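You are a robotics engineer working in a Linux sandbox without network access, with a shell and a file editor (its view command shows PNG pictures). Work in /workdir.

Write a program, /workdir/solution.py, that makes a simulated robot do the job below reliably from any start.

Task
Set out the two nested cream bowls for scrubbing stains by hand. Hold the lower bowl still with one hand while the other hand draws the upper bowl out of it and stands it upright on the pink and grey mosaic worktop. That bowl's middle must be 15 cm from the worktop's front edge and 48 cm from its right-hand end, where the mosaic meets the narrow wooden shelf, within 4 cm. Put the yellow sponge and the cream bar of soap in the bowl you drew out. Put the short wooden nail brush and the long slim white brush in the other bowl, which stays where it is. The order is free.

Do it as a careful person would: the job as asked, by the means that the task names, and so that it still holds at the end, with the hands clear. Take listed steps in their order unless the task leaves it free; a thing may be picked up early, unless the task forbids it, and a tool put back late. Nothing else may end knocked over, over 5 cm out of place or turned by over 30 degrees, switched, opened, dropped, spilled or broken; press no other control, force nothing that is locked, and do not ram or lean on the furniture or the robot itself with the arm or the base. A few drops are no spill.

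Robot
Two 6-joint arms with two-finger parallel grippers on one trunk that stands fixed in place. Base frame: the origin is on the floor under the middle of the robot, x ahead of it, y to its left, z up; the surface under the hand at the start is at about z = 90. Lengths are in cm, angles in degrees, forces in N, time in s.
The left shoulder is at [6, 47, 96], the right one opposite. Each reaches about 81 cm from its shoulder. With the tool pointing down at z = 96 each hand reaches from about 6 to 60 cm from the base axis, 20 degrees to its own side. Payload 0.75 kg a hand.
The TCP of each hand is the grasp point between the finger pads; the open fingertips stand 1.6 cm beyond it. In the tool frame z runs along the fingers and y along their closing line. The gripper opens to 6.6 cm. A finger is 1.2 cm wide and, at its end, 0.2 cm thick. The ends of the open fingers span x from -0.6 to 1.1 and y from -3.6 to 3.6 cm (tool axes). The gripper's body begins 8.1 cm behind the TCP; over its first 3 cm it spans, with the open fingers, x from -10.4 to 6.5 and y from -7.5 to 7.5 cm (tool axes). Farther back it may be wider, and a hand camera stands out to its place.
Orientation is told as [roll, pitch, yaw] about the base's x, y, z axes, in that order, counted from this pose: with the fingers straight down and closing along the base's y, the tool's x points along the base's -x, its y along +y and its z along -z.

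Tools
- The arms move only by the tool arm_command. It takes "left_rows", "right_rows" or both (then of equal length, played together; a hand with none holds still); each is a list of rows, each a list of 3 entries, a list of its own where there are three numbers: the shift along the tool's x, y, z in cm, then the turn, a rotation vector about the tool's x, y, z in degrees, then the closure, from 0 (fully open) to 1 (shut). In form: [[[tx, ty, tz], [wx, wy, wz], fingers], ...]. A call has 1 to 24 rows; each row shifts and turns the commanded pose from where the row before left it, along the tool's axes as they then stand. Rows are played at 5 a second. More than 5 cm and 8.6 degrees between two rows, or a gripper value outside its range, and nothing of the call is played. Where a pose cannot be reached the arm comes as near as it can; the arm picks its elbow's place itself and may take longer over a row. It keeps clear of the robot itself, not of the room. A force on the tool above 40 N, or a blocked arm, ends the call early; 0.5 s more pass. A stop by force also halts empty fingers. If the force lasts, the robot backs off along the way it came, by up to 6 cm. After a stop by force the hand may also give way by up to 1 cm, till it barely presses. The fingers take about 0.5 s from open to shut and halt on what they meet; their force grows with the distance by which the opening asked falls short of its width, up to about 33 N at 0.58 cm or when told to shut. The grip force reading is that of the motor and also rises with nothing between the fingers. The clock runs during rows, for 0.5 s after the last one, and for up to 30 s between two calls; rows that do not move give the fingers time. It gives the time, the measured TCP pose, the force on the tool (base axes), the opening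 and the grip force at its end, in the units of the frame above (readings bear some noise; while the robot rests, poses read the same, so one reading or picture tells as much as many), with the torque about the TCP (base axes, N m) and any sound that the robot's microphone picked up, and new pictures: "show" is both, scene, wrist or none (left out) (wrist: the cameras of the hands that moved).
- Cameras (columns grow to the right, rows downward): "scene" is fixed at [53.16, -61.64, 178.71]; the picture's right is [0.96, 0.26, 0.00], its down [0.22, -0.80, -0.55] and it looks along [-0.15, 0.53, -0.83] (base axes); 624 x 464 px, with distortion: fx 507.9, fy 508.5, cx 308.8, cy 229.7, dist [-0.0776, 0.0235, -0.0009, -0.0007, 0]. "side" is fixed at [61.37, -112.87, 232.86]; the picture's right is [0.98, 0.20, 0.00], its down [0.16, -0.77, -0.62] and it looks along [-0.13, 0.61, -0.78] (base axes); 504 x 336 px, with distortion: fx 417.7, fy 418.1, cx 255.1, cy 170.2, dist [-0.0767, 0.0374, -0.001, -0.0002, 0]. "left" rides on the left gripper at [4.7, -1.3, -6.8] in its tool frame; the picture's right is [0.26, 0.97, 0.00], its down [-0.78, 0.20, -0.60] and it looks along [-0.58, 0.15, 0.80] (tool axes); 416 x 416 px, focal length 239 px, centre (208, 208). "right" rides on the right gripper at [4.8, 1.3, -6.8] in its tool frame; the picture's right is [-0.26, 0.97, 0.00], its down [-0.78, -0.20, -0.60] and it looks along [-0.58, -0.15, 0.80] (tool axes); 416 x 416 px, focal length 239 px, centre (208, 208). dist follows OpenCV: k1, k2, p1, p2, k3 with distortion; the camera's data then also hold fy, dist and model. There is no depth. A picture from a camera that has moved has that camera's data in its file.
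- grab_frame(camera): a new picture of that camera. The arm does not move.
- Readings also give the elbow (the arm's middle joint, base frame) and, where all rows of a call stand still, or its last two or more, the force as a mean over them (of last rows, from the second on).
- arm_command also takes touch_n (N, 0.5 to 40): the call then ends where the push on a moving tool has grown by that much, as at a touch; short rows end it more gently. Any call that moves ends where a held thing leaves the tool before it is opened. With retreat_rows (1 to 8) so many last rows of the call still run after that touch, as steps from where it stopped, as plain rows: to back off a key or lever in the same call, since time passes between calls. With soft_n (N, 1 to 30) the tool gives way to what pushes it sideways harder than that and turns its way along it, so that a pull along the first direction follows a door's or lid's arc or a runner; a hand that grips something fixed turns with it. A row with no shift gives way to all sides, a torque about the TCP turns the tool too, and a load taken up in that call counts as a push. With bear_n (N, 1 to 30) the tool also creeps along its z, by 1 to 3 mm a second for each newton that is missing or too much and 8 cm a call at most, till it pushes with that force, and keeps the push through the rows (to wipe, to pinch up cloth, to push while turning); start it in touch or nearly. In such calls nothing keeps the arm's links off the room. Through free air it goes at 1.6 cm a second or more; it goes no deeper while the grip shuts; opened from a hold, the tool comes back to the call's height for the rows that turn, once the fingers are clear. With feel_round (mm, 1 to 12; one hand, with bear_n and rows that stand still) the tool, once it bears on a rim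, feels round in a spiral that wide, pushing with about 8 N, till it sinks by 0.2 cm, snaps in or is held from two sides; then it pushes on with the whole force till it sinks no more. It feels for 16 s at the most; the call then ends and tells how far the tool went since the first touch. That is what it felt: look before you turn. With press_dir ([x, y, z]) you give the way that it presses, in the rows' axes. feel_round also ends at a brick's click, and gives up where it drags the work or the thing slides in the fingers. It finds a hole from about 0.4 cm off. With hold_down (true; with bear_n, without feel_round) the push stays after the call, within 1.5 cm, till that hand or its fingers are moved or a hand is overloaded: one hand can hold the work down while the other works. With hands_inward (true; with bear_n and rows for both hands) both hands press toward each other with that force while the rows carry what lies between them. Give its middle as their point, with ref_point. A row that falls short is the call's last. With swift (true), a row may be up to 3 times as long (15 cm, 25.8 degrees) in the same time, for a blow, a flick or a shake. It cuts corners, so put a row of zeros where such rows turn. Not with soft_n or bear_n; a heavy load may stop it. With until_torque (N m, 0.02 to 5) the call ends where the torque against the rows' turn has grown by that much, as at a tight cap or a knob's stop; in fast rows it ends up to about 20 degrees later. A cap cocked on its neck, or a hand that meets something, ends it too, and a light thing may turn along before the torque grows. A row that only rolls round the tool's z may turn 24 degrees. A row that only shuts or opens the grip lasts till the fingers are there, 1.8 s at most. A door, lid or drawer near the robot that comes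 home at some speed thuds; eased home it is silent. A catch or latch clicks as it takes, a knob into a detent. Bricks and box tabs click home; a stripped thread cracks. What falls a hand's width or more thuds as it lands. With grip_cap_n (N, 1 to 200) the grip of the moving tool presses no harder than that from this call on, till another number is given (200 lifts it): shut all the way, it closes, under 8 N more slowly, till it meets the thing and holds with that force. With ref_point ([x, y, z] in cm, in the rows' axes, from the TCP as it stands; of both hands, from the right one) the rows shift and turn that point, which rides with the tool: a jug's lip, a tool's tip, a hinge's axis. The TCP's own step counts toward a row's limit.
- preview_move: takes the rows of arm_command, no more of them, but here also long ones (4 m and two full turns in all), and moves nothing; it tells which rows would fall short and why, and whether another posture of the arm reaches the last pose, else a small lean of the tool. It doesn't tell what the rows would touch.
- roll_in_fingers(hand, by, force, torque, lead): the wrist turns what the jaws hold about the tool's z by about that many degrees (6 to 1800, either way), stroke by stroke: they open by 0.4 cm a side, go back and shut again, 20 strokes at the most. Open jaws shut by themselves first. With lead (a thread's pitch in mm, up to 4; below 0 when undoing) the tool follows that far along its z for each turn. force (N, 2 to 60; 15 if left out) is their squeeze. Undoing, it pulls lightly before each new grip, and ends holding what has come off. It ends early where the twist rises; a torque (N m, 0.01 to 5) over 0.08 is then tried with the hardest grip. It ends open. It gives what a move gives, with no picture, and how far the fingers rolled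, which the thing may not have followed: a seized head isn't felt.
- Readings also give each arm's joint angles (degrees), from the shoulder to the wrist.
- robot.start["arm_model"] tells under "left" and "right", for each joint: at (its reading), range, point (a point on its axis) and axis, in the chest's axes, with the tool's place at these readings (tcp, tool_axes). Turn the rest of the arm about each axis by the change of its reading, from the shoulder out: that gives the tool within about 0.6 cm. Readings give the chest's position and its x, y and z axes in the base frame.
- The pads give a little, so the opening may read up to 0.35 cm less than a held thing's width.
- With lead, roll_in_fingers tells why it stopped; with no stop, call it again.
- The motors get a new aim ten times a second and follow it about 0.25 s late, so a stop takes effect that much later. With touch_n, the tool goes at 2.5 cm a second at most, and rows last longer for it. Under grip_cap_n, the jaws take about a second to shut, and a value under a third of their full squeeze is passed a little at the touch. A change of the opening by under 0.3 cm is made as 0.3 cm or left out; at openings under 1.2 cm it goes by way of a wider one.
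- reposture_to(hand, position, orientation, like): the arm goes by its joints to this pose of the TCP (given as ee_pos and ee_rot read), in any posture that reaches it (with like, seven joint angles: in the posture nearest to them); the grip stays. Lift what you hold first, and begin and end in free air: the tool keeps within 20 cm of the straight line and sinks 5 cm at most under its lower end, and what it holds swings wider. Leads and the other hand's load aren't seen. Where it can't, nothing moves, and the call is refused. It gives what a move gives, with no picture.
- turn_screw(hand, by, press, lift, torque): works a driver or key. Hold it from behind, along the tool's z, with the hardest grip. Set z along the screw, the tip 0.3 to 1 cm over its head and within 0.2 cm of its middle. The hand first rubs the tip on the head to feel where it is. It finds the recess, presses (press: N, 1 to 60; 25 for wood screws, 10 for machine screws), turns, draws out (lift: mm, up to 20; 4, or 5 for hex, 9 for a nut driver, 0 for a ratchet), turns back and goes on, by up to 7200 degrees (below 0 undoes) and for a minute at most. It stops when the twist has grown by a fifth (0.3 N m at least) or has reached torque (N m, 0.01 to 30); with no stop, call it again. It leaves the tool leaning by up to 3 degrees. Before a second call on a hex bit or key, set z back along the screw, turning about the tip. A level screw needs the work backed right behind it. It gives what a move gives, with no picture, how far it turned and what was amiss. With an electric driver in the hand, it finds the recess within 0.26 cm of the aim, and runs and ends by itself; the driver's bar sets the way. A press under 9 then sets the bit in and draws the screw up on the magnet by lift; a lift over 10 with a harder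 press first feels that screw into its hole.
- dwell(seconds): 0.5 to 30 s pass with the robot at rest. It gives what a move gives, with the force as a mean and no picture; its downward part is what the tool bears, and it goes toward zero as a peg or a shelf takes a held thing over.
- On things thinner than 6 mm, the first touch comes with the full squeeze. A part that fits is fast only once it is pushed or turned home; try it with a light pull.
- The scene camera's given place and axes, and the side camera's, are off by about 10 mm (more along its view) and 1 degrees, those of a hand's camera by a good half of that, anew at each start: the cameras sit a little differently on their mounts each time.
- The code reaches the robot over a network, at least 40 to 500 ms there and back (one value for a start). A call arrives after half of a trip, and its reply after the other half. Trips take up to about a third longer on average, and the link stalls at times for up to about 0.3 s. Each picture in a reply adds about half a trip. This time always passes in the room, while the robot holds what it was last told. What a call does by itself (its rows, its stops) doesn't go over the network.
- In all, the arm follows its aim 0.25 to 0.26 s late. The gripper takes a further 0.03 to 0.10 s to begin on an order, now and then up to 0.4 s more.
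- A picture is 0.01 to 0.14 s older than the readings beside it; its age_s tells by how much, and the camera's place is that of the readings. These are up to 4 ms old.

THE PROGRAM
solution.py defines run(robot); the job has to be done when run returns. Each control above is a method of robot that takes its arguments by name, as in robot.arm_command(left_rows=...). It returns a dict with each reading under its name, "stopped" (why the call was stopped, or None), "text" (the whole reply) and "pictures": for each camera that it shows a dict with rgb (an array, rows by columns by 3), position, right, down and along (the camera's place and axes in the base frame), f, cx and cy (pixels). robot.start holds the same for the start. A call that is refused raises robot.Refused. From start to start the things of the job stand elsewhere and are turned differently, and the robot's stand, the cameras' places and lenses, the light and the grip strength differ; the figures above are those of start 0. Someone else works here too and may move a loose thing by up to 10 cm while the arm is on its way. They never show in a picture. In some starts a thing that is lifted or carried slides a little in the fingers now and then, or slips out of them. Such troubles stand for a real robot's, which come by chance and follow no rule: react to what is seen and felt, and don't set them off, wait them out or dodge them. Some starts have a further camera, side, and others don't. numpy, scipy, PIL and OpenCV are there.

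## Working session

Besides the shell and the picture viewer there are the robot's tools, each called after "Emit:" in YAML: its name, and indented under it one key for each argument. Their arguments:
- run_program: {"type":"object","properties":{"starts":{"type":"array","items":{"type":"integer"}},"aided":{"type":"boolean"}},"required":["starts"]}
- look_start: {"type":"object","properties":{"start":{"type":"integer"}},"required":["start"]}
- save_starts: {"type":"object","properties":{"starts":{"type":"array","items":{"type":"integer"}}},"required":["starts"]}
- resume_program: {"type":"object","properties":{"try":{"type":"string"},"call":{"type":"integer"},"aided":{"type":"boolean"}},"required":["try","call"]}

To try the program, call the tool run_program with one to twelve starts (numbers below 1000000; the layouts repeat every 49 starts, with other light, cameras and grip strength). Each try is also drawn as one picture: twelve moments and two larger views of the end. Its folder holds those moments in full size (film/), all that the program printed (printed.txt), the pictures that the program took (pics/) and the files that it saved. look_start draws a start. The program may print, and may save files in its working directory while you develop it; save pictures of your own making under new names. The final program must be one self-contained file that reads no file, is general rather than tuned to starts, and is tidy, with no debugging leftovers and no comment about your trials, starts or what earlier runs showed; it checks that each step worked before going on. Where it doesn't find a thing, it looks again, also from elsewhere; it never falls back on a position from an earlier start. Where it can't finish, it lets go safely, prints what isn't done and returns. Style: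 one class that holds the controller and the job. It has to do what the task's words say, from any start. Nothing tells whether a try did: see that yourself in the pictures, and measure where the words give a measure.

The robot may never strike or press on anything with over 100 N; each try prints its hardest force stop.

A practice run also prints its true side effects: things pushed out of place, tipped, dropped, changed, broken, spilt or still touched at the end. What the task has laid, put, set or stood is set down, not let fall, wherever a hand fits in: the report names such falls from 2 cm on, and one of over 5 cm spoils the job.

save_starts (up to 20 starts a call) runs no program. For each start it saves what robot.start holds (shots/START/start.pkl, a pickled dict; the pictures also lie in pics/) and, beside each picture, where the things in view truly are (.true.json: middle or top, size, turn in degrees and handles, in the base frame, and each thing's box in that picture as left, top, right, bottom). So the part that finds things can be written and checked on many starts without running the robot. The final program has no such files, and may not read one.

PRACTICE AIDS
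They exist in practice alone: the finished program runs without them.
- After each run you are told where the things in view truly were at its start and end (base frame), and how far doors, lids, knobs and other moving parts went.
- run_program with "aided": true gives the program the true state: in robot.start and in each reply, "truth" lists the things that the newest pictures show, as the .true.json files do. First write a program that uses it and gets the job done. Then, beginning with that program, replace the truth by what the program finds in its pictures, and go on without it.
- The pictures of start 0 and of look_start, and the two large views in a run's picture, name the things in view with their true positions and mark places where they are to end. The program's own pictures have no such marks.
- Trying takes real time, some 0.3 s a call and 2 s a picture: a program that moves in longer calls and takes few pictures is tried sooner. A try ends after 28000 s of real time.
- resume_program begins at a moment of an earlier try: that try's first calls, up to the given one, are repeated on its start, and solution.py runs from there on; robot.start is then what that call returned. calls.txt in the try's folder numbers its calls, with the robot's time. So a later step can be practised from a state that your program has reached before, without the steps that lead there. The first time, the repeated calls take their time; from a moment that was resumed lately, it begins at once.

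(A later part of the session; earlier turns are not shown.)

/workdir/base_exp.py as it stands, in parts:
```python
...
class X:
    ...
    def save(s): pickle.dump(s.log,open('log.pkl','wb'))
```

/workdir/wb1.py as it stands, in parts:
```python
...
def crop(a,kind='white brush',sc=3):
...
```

View /workdir/runs/039_start40/film.png

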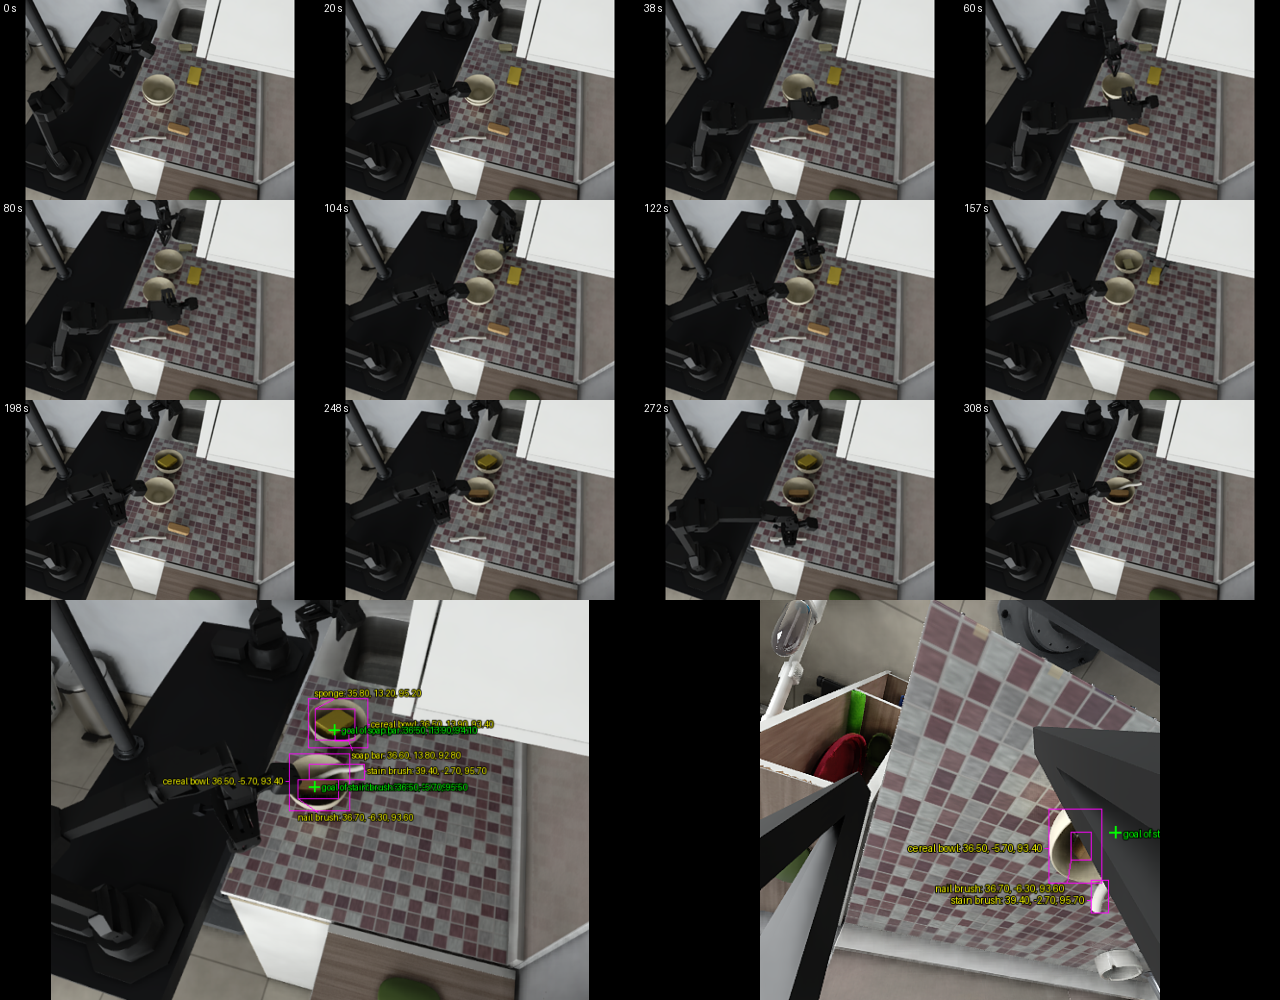

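View /workdir/runs/039_start43/film.png

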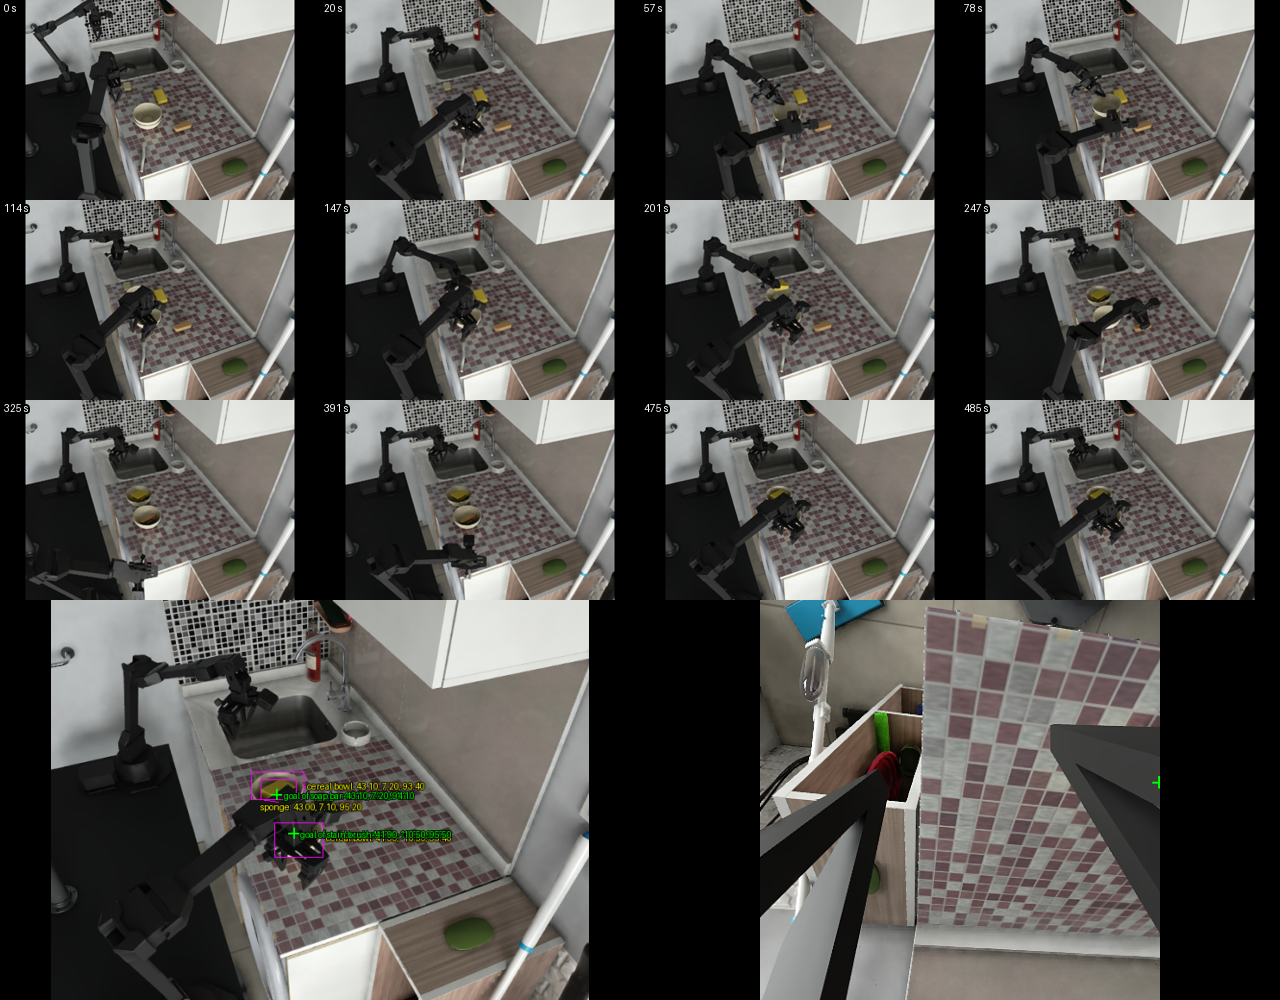

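```bash
cd /workdir && sed -n 195,296p runs/039_start43/calls.txt | tr '\n' ';'; echo; ls runs/039_start43/pics | grep png | tr '\n' ' '
```

```text
195 301.0 s grab_frame;196 303.4 s arm_command;197 303.6 s grab_frame;198 306.4 s arm_command;199 306.6 s grab_frame;200 307.3 s grab_frame;201 307.7 s grab_frame;202 321.2 s arm_command;203 321.5 s grab_frame;204 325.3 s arm_command;205 326.5 s arm_command;206 326.7 s grab_frame;207 328.3 s arm_command;208 330.0 s arm_command;209 333.4 s arm_command;210 337.1 s arm_command;211 340.6 s arm_command;212 342.4 s arm_command;213 344.6 s arm_command;214 347.1 s arm_command;215 349.1 s arm_command;216 350.0 s arm_command;217 350.2 s grab_frame;218 354.8 s arm_command;219 355.0 s grab_frame;220 355.7 s grab_frame;221 356.0 s grab_frame;222 364.0 s arm_command;223 364.4 s grab_frame;224 365.7 s arm_command;225 366.0 s grab_frame;226 368.8 s arm_command;227 369.0 s grab_frame;228 369.6 s grab_frame;229 370.0 s grab_frame;230 379.3 s arm_command;231 379.6 s grab_frame;232 383.1 s arm_command;233 384.4 s arm_command;234 384.7 s grab_frame;235 386.3 s arm_command;236 388.1 s arm_command;237 391.2 s arm_command;238 393.9 s arm_command;239 395.6 s arm_command;240 396.6 s arm_command;241 396.8 s grab_frame;242 399.0 s arm_command;243 401.6 s arm_command;244 401.8 s grab_frame;245 402.5 s grab_frame;246 402.8 s grab_frame;247 410.2 s arm_command;248 410.4 s grab_frame;249 411.8 s arm_command;250 412.1 s grab_frame;251 414.4 s arm_command;252 414.7 s grab_frame;253 415.3 s grab_frame;254 415.8 s grab_frame;255 425.0 s arm_command;256 425.2 s grab_frame;257 428.7 s arm_command;258 429.9 s arm_command;259 430.1 s grab_frame;260 431.9 s arm_command;261 433.6 s arm_command;262 437.0 s arm_command;263 440.8 s arm_command;264 444.4 s arm_command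;265 444.6 s grab_frame;266 446.3 s arm_command;267 448.7 s arm_command;268 449.8 s arm_command;269 450.8 s arm_command;270 451.7 s arm_command;271 452.7 s arm_command;272 453.6 s arm_command;273 454.6 s arm_command;274 456.0 s arm_command;275 456.9 s arm_command;276 457.9 s arm_command;277 459.3 s arm_command;278 461.1 s arm_command;279 464.2 s arm_command;280 466.7 s arm_command;281 468.9 s arm_command;282 469.1 s grab_frame;283 470.9 s arm_command;284 471.1 s grab_frame;285 473.8 s arm_command;286 474.1 s grab_frame;287 474.7 s grab_frame;288 475.0 s grab_frame;289 477.2 s arm_command;290 477.4 s grab_frame;291 479.1 s arm_command;292 479.4 s grab_frame;293 480.0 s grab_frame;294 480.3 s grab_frame;295 483.3 s arm_command;296 484.6 s arm_command;
000_left.png 000_right.png 000_scene.png 000_side.png 002_left.png 005_right.png 007_left.png 010_right.png 011_scene.png 012_side.png 016_right.png 019_right.png 028_right.png 044_left.png 046_left.png 066_scene.png 067_side.png 070_left.png 086_left.png 088_right.png 089_scene.png 090_side.png 092_left.png 094_right.png 095_scene.png 096_side.png 099_left.png 102_left.png 112_left.png 131_left.png 133_left.png 135_right.png 136_scene.png 137_side.png 139_left.png 143_left.png 155_left.png 175_left.png 177_left.png 179_right.png 180_scene.png 181_side.png 183_right.png 186_right.png 194_right.png 211_right.png 213_left.png 215_right.png 216_scene.png 217_side.png 219_left.png 221_right.png 222_scene.png 223_side.png 225_right.png 227_left.png 229_right.png 230_scene.png 231_side.png 233_right.png 237_right.png 249_left.png 251_right.png 252_scene.png 253_side.png 255_right.png 257_left.png 259_right.png 260_scene.png 261_side.png 263_right.png 266_right.png 274_left.png 277_right.png 278_scene.png 279_side.png 281_right.png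 283_left.png 285_right.png 286_scene.png 287_side.png 289_right.png 292_right.png 299_right.png 317_right.png 319_left.png 321_right.png 322_scene.png 323_side.png 325_left.png 327_right.png 328_scene.png 329_side.png 
```

```bash
cd /workdir && ls; ls src; wc -l src/*
```

```text
arr1.py
arr2.py
arr3.py
base_exp.py
bundle.py
carry.py
clean_026.py
cmdpose.py
crops.py
data
det1.py
dl.py
dv.sh
ed.py
edge1.py
edge2.py
ev1.py
ev2.py
ev3.py
ev9.py
evwb.py
feat1.py
fing.pkl
fing.py
fing2.py
fing3.py
fing4.py
fing5.py
fing6.py
fl1.py
fr4.py
fr5.py
fric.py
fric2.py
fric3.py
geo.py
gr1.py
grid.py
gw1.py
inhand.py
kin.pkl
kin1.py
kin2.py
lattice.py
lp.py
map.pkl
mk.sh
mkmap.py
mkrec.py
mkshots.py
mkwb.py
mkwbs.py
mnt1.py
mont.py
mv1.py
new_s.py
occ1.py
occ2.py
offl.py
p1.py
p2.py
p3.py
p4.py
p5.py
p6.py
p7.py
p8.py
p9.py
pert.py
pics
plan1.py
plan2.py
plan3.py
plan4.py
plan5.py
plan6.py
prof.py
reg1.py
reg2.py
reg3.py
reg4.py
replay.py
rim1.py
rim2.py
rim3.py
rp.py
rp2.py
runs
se1.py
se2.py
shape1.py
shots
show1.py
slips.py
slips2.py
solution.py
sp1.py
sp2.py
sp3.py
sp4.py
spst.py
src
src_021
src_024
src_027
src_029
src_033
src_034
src_035
src_036
src_037
start0
stat1.py
summ.py
summ2.py
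summ3.py
t1.py
t2.py
t3.py
til.py
til2.py
tip2.py
tipst.py
tr1.py
tr2.py
unused.py
up1.py
up2.py
up3.py
up4.py
v
wb1.py
wb2.py
wb3.py
wb4.py
wb5.py
wb6.py
wb7.py
wb8.py
wb9.py
a_mosaic.py
b_fingers.py
c1_colour.py
c2_room.py
d2_see.py
d_control.py
e_plan.py
f_draw.py
g_job.py
x_after.py
x_dev.py
x_drop.py
x_edge.py
x_exp1.py
x_exp2.py
x_exp3.py
x_exp4.py
x_exp5.py
x_exp6.py
x_exp7.py
x_exp8.py
x_sync.py
   326 src/a_mosaic.py
    68 src/b_fingers.py
   316 src/c1_colour.py
    72 src/c2_room.py
   150 src/d2_see.py
   352 src/d_control.py
   136 src/e_plan.py
   207 src/f_draw.py
   169 src/g_job.py
     9 src/x_after.py
    71 src/x_dev.py
    23 src/x_drop.py
    11 src/x_edge.py
    29 src/x_exp1.py
    42 src/x_exp2.py
    52 src/x_exp3.py
    26 src/x_exp4.py
    53 src/x_exp5.py
    34 src/x_exp6.py
    22 src/x_exp7.py
    15 src/x_exp8.py
     9 src/x_sync.py
  2192 total
```

```bash
cd /workdir && python - <<'E'
from PIL import Image, ImageDraw
import os
d='runs/039_start43/pics/'
names=['216_scene','222_scene','230_scene','233_right','237_right','249_left','251_right','252_scene','260_scene','263_right','266_right','274_left','277_right','278_scene','286_scene','289_right','292_right','299_right','317_right','322_scene']
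W=Image.new('RGB',(5*340,4*300))
for i,n in enumerate(names):
    im=Image.open(d+n+'.png').convert('RGB')
    if 'scene' in n: im=im.crop((130,170,400,420))
    im=im.resize((340,300)); ImageDraw.Draw(im).text((3,3),n,fill=(255,255,0))
    W.paste(im,((i%5)*340,(i//5)*300))
W.save('v/m43.png')
E
```

```text
(no output)
```

View /workdir/v/m43.png

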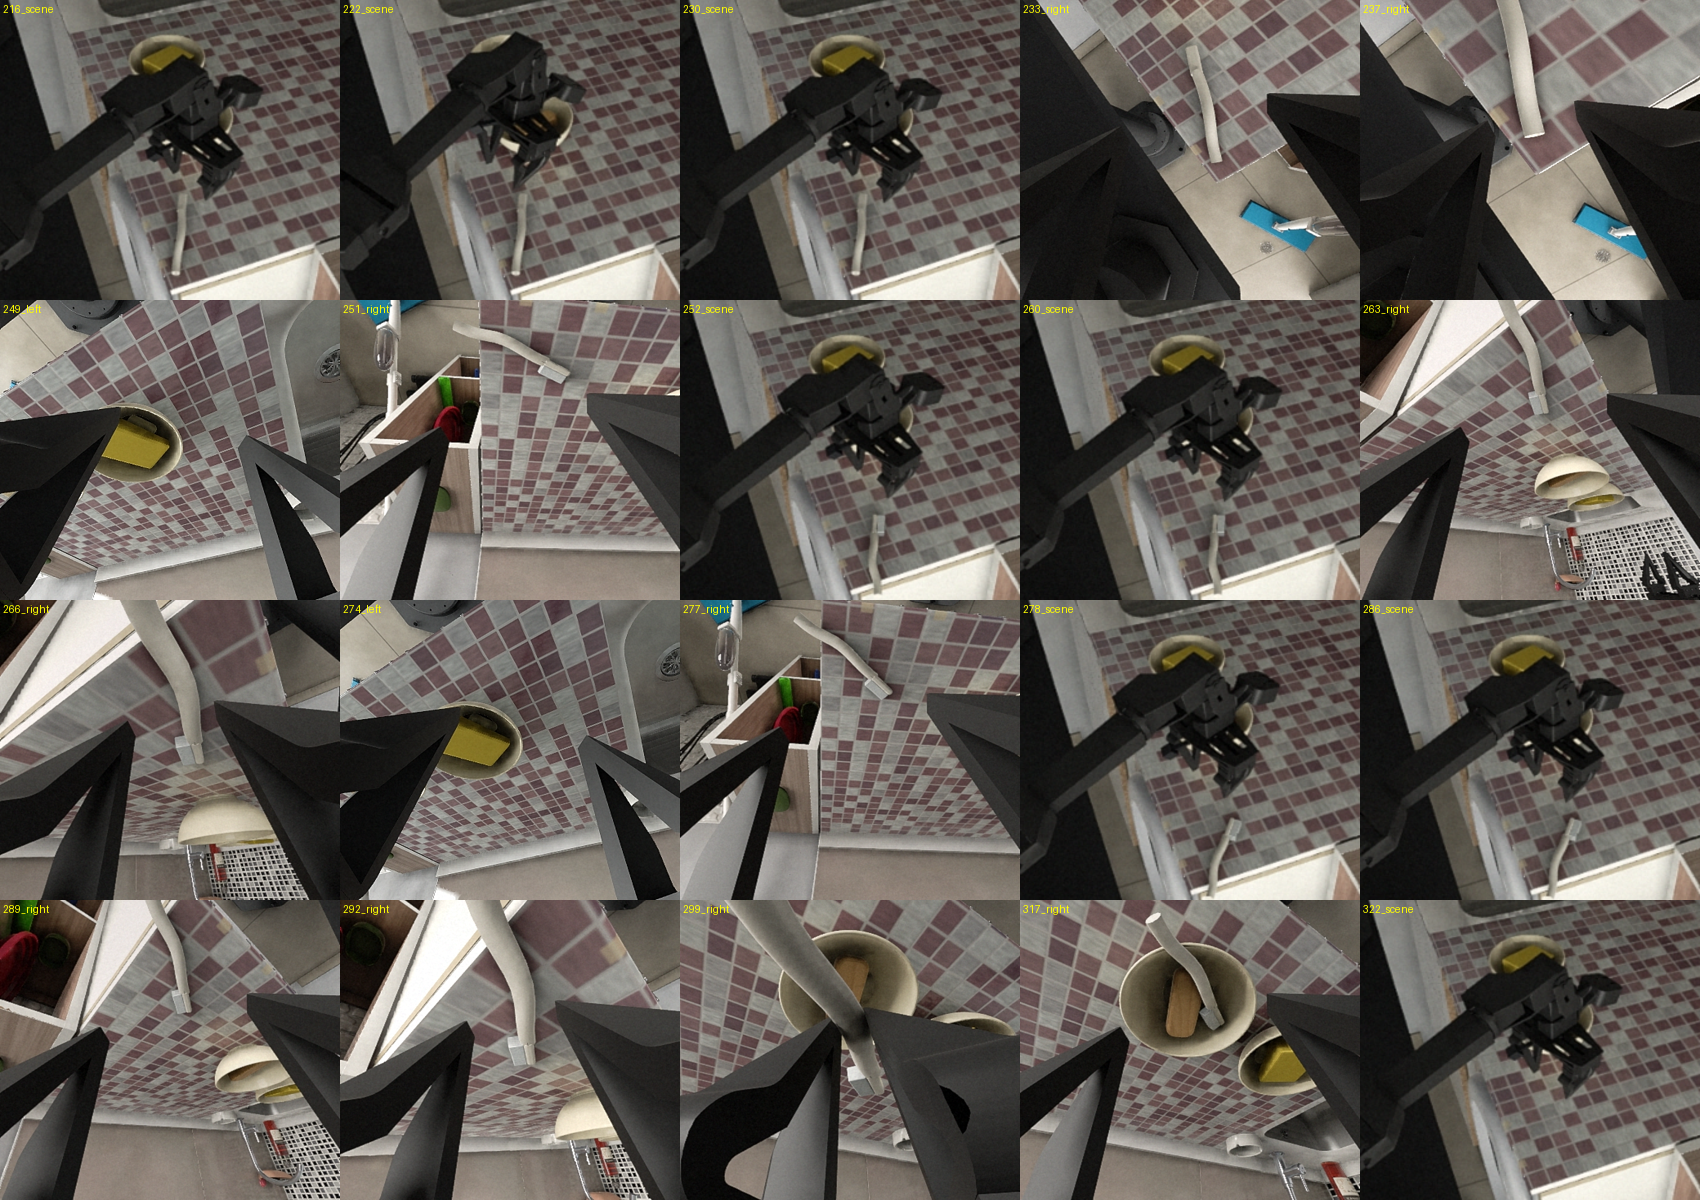

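```bash
cd /workdir && cat mk.sh; cat src/g_job.py src/d2_see.py src/x_dev.py
```

```text
cd /workdir/src; cat a_mosaic.py b_fingers.py c1_colour.py c2_room.py d_control.py d2_see.py e_plan.py f_draw.py $(ls g_job.py 2>/dev/null) "$@" > ../solution.py

    # ------------------------------------------------------------ the loose things

    def reach_for(self, hand, name, grasp):
        """Bring the open fingers round a thing, watching it on the way. False if it moves or they don't get there."""
        planned = inverse(self.things[name])
        at, above = composed(planned, grasp.pose), composed(planned, grasp.above)
        way, depth = above[0] - at[0], SIZES[name][2] - GRIPS[name].tip_height

        def over(gap):
            """The pose on the way down at which the fingertips are this far above the thing's top, centred on it."""
            along, _, height = at[0] + way * (depth + gap) / way[2]
            return composed(self.things[name], (np.array([along, grasp.grip[0][1], height]), at[1]))

        place, axes = grasp.above
        aside = place + 3 * unit(axes[:, 0] * [1, 1, 0]) * (self.strain(hand, place + 3 * axes[:, 0], axes) < 0.8)
        self.move(hand, (aside, axes))
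        views = self.locate(hand)
        if not (views and self.watch(name, views, either_way=True)):
            return False
        self.move(hand, composed(self.things[name], above), over(1.6), width=grasp.opening, step=1.5)
        return (self.settle(hand, *over(1.1), 0.3) and self.watch(name, self.look(hand), either_way=False)
                and self.settle(hand, *over(0.4), 0.15)
                and self.settle(hand, *composed(self.things[name], at), 0.2, step=0.7))

    def shut_on(self, hand, name):
        """Shut the fingers as firmly as suits a thing. False if it isn't between them."""
        self.set_fingers(hand, 0, rest=5, grip_cap_n=GRIPS[name].force)
        self.load[hand] = name
        return self.holding(hand)

    def feels_right(self, hand, name):
        """Whether the thing in the fingers is as wide as usual, or as the last time. Else it has just been tipped
        over, and has to be taken anew as it lies now."""
        expected = np.array([GRIPS[name].width, self.widths.get(name, np.inf)])
        self.widths[name] = self.width(hand)
        return abs(expected - self.width(hand)).min() < 1.3

    def take(self, hand, name, grasp):
        """Pick a thing up. False if it has moved or got away."""
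        planned = inverse(self.things[name])
        reached = self.reach_for(hand, name, grasp)
        if reached and self.shut_on(hand, name) and self.feels_right(hand, name):
            at, above = (composed(self.things[name], composed(planned, pose)) for pose in (grasp.pose, grasp.above))
            self.grip[hand] = grasp.grip
            self.move(hand, between(at, above, 2), above, step=1.2)
        else:
            self.failures.append(grasp.pose)
        taken = self.grip[hand] is not None and self.holding(hand)
        if reached and not taken:
            self.let_go(hand, grasp.opening)
        return taken

    def lay(self, hand, name, spots, bowl):
        """Set the thing in the hand down on the best of the spots, unless it gets away."""
        release = self.release(hand, name, self.grip[hand], spots())
        self.move(hand, release.above, step=2)
        if bowl and self.holding(hand):
            searches = (self.recognise(bowl, views, self.things[bowl][0]) for views in self.sightings())
            if not (self.watch_bowl(bowl, self.locate(hand)) or any(searches)):
                raise RuntimeError(f'the {bowl} was not found')
        if bowl and self.holding(hand):
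            release = self.release(hand, name, self.grip[hand], spots())
            self.move(hand, release.above, step=2)
        if self.holding(hand):
            self.move(hand, between(release.pose, release.above, 3.6), step=1.2)
            self.settle(hand, *between(release.pose, release.above, 2.8), 0.2, step=0.7)
        for _ in range(3):
            self.lower(hand, between(release.pose, release.above, -0.2)[0])
            self.let_go(hand, release.opening)
            self.move(hand, release.above, step=1.2)
            # A thing that has jammed between the open fingers comes along; shutting them tells.
            if not self.shut_on(hand, name):
                break
        self.let_go(hand, FULL_WIDTH)

    def can_make_room(self, name):
        """Whether the upper bowl stands close by a thing and has a better place to go to."""
        place = self.things['upper bowl'][0]
        return (not self.nested and distance(name, self.things[name], place) < RIM_RADIUS + 2.5
                and np.linalg.norm(self.choose_goal() - place) > 1)

    def bring(self, name, bowl=None):
        """One attempt to put a thing into a bowl, or else out of the way."""
        def spots():
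            return self.spots_in(bowl, name) if bowl else self.spots_aside(name)

        hand = ERRANDS[name][0]
        if name == 'white brush':
            self.inspect(hand, name)
        grasp = self.choose_grasp(hand, name, spots())
        if (grasp is None or grasp.cost > 12) and self.can_make_room(name):
            self.move_upper_bowl()
            return
        if grasp is None:
            raise RuntimeError(f'there is no way to take the {name}')
        taken = self.take(hand, name, grasp)
        if taken:
            self.lay(hand, name, spots, bowl)
        if taken and bowl:
            self.check_arrival(hand, name, bowl)
        else:
            self.review()

    # ------------------------------------------------------------ the job

    def undone(self):
        """The things that are not yet where they belong."""
        stands = ('upper bowl' in self.things and not self.nested
                  and np.linalg.norm(self.things['upper bowl'][0] - GOAL) < 3.2)
        return ([] if stands else ['upper bowl']) + [name for name in ERRANDS if name not in self.holder]

    def attempt(self, name):
        """One step toward having a thing in its place: to look for it, to bring it, or to clear that place."""
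        if name in self.lost:
            self.lost.remove(name)
            self.review()
        elif name in ERRANDS:
            self.bring(name, ERRANDS[name][1])
        elif np.linalg.norm(self.choose_goal() - GOAL) > 2.8:
            loose = [name for name in SIZES if name in self.things and name not in self.holder]
            self.bring(min(loose, key=lambda name: distance(name, self.things[name], GOAL)))
        else:
            self.move_upper_bowl()

    def free_hands(self):
        """Set down what the hands hold, and take them clear."""
        for hand in HANDS:
            if self.grip[hand]:
                height = placed(SKINS[self.load[hand]], self.things[self.load[hand]])[:, 2].min()
                self.lower(hand, self.pose(hand)[0] - height * UP)
            if self.load[hand]:
                self.let_go(hand, min(self.width(hand) + 1.5, FULL_WIDTH))
                self.withdraw(hand, 3)
            self.park(hand)

    def work(self):
        """Go on while something is undone and has attempts left. Nothing goes into the bowls while they are nested."""
        self.set_up()
        self.survey()
        attempts = dict.fromkeys(['upper bowl', *ERRANDS], 0)
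        while True:
            names = [name for name in (['upper bowl'] if self.nested else self.undone()) if attempts[name] < ATTEMPTS]
            if not names:
                return
            attempts[names[0]] += 1
            try:
                self.attempt(names[0])
            except (RuntimeError, ValueError, self.robot.Refused) as trouble:
                print(f'Looking again: {trouble}')
                attempts[names[0]] += 1
                self.free_hands()
                self.review(bowls_handled=names[0] == 'upper bowl')

    def run(self):
        """Do the job. However that ends, leave the hands empty and clear, and tell what is not done."""
        try:
            self.work()
        except Exception as trouble:
            print(f'Giving up: {trouble}')
        if self.aim:
            self.free_hands()
        for name in self.undone():
            where = f'in the {ERRANDS[name][1]}' if name in ERRANDS else 'in its place'
            print(f'Not done: the {name} is not {where}')


def run(robot):
    Job(robot).run()

    # ------------------------------------------------------------ keeping track of the things

    def fixed_views(self):
        views = [make_view(self.picture(name), *pose) for name, pose in self.fixed.items()]
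        return [hide_furniture(add_colours({**view, 'hidden': np.zeros(view['rgb'].shape[:2], bool)}))
                for view in views]

    def look_from(self, hand, lookout):
        self.park(hand, lookout)
        return self.look(hand, afresh=True)

    def sightings(self, views=()):
        """Ever more views of the worktop, as the free hands go from one lookout to the next."""
        views = list(views)
        for lookouts in zip(*LOOKOUTS.values()):
            for hand, lookout in zip(HANDS, lookouts):
                if not self.load[hand]:
                    views += self.look_from(hand, lookout)
            yield views + self.fixed_views()

    def covers(self, *without):
        """The parts of all things but these and what lies in them."""
        return [part for name, pose in self.things.items() if not {name, self.holder.get(name)} & set(without)
                for part in parts_at(name, *pose)]

    def fit_stack(self, views, place, slid=(0, 0), play=0.02):
        """Update the nested bowls from their outline near this place. The upper one has slid aside by about slid."""
        def pose_of(numbers):
            return [(np.r_[numbers[:2] + share * numbers[2:], 0], np.eye(3)) for share in (0, 1)]

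        numbers, share, _ = fit_outline(views, 'stack', pose_of, [*place[:2], *slid], [1, 1, play, play],
                                        self.covers(*BOWLS))
        if share > 0.4:
            (lower, axes), (upper, _) = pose_of(numbers)
            self.things.update({'lower bowl': (lower, axes), 'upper bowl': (upper + NEST * UP, axes)})
        return share > 0.4

    def fit_thing(self, name, views, place, yaw, **options):
        """Update a thing on the worktop from its outline near this place and yaw. What lies in it goes with it."""
        place, yaw, share = fit_lying(views, name, place, yaw, self.covers(name), **options)
        if share < 0.4:
            return False
        was, was_axes = self.things.get(name, (place, np.eye(3)))
        if name not in LOPSIDED and heading(yaw) @ was_axes[:, 0] < 0:
            yaw += 180
        self.things[name] = place, turn(UP * yaw)
        self.holder.pop(name, None)
        for content in self.holder:
            if self.holder[content] == name:
                self.things[content] = self.things[content][0] + place - was, self.things[content][1]
        return True

    def recognise(self, name, views, near=None):
        """Update a thing that these views show on the worktop, or near a given place. False if they don't."""
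        if name in BOWLS and self.nested:
            score, place, _ = search(views, 'stack', self.covers(*BOWLS), near)
            return score > 0.35 and self.fit_stack(views, place)
        score, place, yaw = search(views, name, self.covers(name), near)
        if name == 'nail brush':
            bristles_up = search(views, name, self.covers(name), near, sunk=2.1)
            if bristles_up[0] > 1.15 * score:
                score, place, yaw = bristles_up
        slides = np.arange(-4.5, 5, 1.5) if name == 'white brush' else (0,)
        least = 0.7 if name in self.holder else 0.1 if name in self.holder.values() else 0.27
        return score > least and self.fit_thing(name, views, place, yaw, slides=slides)

    def recognise_bowls(self, views, disturbed):
        """Update the bowls. If the upper one has just been handled, they may be either nested or apart."""
        near = self.things['lower bowl'][0] if 'lower bowl' in self.things else None
        if disturbed:
            covers = self.covers(*BOWLS)
            _, place, _ = search(views, 'lower bowl', covers, near)
            as_stack, as_bowl = (fit_lying(views, kind, place, 0, covers)[2] for kind in ('stack', 'lower bowl'))
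            self.nested = as_stack > as_bowl
            self.things.pop('upper bowl', None)
        return self.recognise('lower bowl', views, near) and (self.nested or self.recognise('upper bowl', views))

    def review(self, views=(), bowls_handled=False):
        """Find everything anew after a step. What shows nowhere, and isn't in a bowl, is lost."""
        missing = set(SIZES)
        for views in self.sightings(views):
            if self.recognise_bowls(views, bowls_handled and not self.holder):
                found = {name for name in SIZES if name in missing and self.recognise(name, views)}
                missing -= found | set(self.holder)
                if missing <= self.lost:
                    break
        else:
            if not self.recognise_bowls(views, False):
                raise RuntimeError('the bowls were not found standing upright')
        self.lost = missing - set(self.holder)
        for name in self.lost:
            self.things.pop(name, None)

    def note_arrival(self, name, bowl, pose):
        """The thing has come to rest in the bowl, about at the pose it had in the hand. It may have tipped a little."""
        def unlike(spot):
            return np.linalg.norm(np.r_[(spot[0] - pose[0])[:2], turn_vector(spot[1] @ pose[1].T) / 10])

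        place, axes = min((spot for _, spot in self.spots_in(bowl, name)), key=unlike)
        self.things[name], self.holder[name] = (place + 0.4 * UP, axes), bowl
        self.lost.discard(name)

    def check_arrival(self, hand, name, bowl):
        """After a thing has left the hand: it is in the bowl if the hand's camera shows it there, or if it left
        over the bowl and shows nowhere else."""
        pose, middle = self.things[name], self.things[bowl][0]
        over = np.linalg.norm((pose[0] - middle)[:2]) < RIM_RADIUS
        if over and any(shows_in_bowl(view, name, pose, middle) for view in self.look(hand)):
            self.note_arrival(name, bowl, pose)
        self.review()
        if over and name in self.lost:
            self.note_arrival(name, bowl, pose)

    def watch_bowl(self, name, views, play=0.02):
        """Update a bowl from a hand's views, or else from the fixed cameras. False if it isn't where it was."""
        views = views or self.fixed_views()
        if not self.nested:
            return self.fit_thing(name, views, self.things[name][0], 0)
        lower, upper = (self.things[bowl][0] for bowl in BOWLS)
        return self.fit_stack(views, lower, (upper - lower)[:2], play)

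    def watch(self, name, views, either_way):
        """Update a loose thing from a hand's views, or else from the fixed cameras. False if it has moved."""
        was, was_axes = self.things[name]
        if not self.fit_thing(name, views or self.fixed_views(), was, turn_vector(was_axes)[2], either_way=either_way):
            return False
        place, axes = self.things[name]
        along, across, _ = (place - was) @ axes
        return np.hypot(along / 1.6, across / 1.2) < 1 and axes[:, 0] @ was_axes[:, 0] > np.cos(np.radians(10))

    def inspect(self, hand, name):
        """Update a slim thing from close above it as well as from the lookouts, which tells its ends apart."""
        place, axes = self.things[name]
        yaw = (turn_vector(axes)[2] - self.facing(hand, place) + 90) % 180 - 90
        close = self.look_from(hand, (place + (self.safe_height() + 2) * UP, 0, yaw))
        self.recognise(name, next(self.sightings(close)), place)

    def survey(self):
        """Learn where the hands truly are, and find all the things."""
        views = []
        for hand in HANDS:
            seen = []
            for lookout in LOOKOUTS[hand][1:]:
                if not seen or self.mount_fit[hand] < 0.85:
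                    seen += self.look_from(hand, lookout)
            if not seen:
                raise RuntimeError(f"the {hand} hand's camera doesn't show the worktop")
            views += seen
        self.review(views)


import pickle
np.set_printoptions(precision=2,suppress=True,linewidth=220)
class Tap:
    """Development only: records every reply."""
    def __init__(s,robot): s.r=robot; s.start=robot.start; s.Refused=robot.Refused; s.log=[('start',{},robot.start)]
    def __getattr__(s,n):
        def f(**k):
            r=getattr(s.r,n)(**k); s.log.append((n,k,r)); return r
        return f
TN={'sponge':('sponge',90),'soap':('soap bar',90),'nail brush':('nail brush',0),'white brush':('stain brush',90)}
def truth(j):
    T=getattr(j,'T',{}); j.T=T
    for _,_,r in j.robot.log[getattr(j,'Tn',0):]:
        L=r.get('truth',[])
        for t in L:
            if t['name']=='mosaic worktop' and 'o' not in T: T['o']=np.array([t['top'][0]-26,t['top'][1]-34,90])
        B=[t for t in L if t['name']=='cereal bowl']
        for t in B: T['lower bowl' if (t['centre']-T['o'])[2]<3.9 and (t['centre']-T['o'])[1]<41 else 'upper bowl']=(t['centre']-T['o'],0,t['tilt'])
        for n,(tn,dy) in TN.items():
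            for t in L:
                if t['name']==tn: T[n]=(t['centre']-T['o'],t.get('yaw',0)+dy,t.get('tilt',0))
    j.Tn=len(j.robot.log); return T
def mid(j,n):
    p,A=j.things[n]; return p+A@[.8,0,1.4] if n=='sponge' else p+A[:,2]*(3.4 if n in BOWLS else SIZES[n][2]/2)
def cmp(j,n):
    T=truth(j)
    if n not in T or n not in j.things: return '%s %s'%(n,j.things[n][0] if n in j.things else None)
    c,y,t=T[n]; A=j.things[n][1]; per=360 if n=='white brush' else 180
    if n in BOWLS: return '%s true %s t%d err %s lean %s'%(n[:5],c,t,mid(j,n)-c,np.degrees(A[:2,2]).round(1))
    return '%s true %s t%d err %s %.0f'%(n,c,t,(mid(j,n)-c)@turn(UP*y),(np.degrees(np.arctan2(A[1,0],A[0,0]))-y+per/2)%per-per/2)
OUT=[]
def say(j,*a): OUT.append(' '.join(map(str,(len(j.robot.log)-1,'%.0fs'%j.reply['clock'],*a))))
def hand(j,h): return '%s %s lag %s w %.2f'%(h[0],j.pose(h)[0],j.lag(h),j.width(h))
def trace(j,name):
    old=getattr(j,name)
    def f(*a,**k):
        r=old(*a,**k); names=[x for x in a if isinstance(x,str)]
        hs=[x for x in names if x in HANDS] or (HANDS if name.endswith(('_bowl','_rim')) else [])
        ns=[x for x in names if x in SHAPES]
        if name=='let_go': ns=[]
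        if name.endswith('_bowl') and not ns or name=='find_bowls': ns=BOWLS
        if name=='review': ns=list(j.things); hs=[]
        say(j,name,*names,r if isinstance(r,(bool,np.bool_)) else '',*[hand(j,h) for h in hs],*['\n      '+cmp(j,n) for n in ns]); return r
    setattr(j,name,f)
_fl=fit_lying
def fit_lying(views,kind,*a,**k):
    r=_fl(views,kind,*a,**k)
    OUT.append('      f %s n%d %.2f'%(kind[:5],len(views),r[2]))
    return r
_se=search
def search(views,kind,*a,**k):
    r=_se(views,kind,*a,**k); OUT.append('      s %s %.2f'%(kind[:5],r[0])); return r
def run(robot):
    j=Job(Tap(robot))
    for n in 'hold_lower_bowl grip_upper_bowl tip_upper_bowl pinch_lower_bowl carry_bowl review let_go watch watch_bowl take lay inspect recover_aim note_arrival shut_on feels_right'.split(): trace(j,n)
    lk=j.look
    def look(h,afresh=False):
        r=lk(h,afresh)
        if not r: say(j,'look',h,False)
        return r
    j.look=look
    try: go(j)
    except Exception:
        import traceback; OUT.append(''.join(l for l in traceback.format_exc().splitlines(True) if not l.startswith('    ') and ', in f' not in l)); print(OUT[-1][-150:])
    finally:
        S=['STOP %d %s %s'%(i,r.get('stopped'),[l[-70:] for l in r['text'].split('\n') if 'out of reach' in l]) for i,(n,k,r) in enumerate(j.robot.log) if r.get('stopped') or 'out of reach' in r.get('text','')]
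        OUT.extend(S[:4]+['%d stops'%len(S)])
        pickle.dump(j.robot.log,open('log.pkl','wb')); open('dev.txt','w').write('\n'.join(OUT)+'\n')
def go(j): j.run()
```

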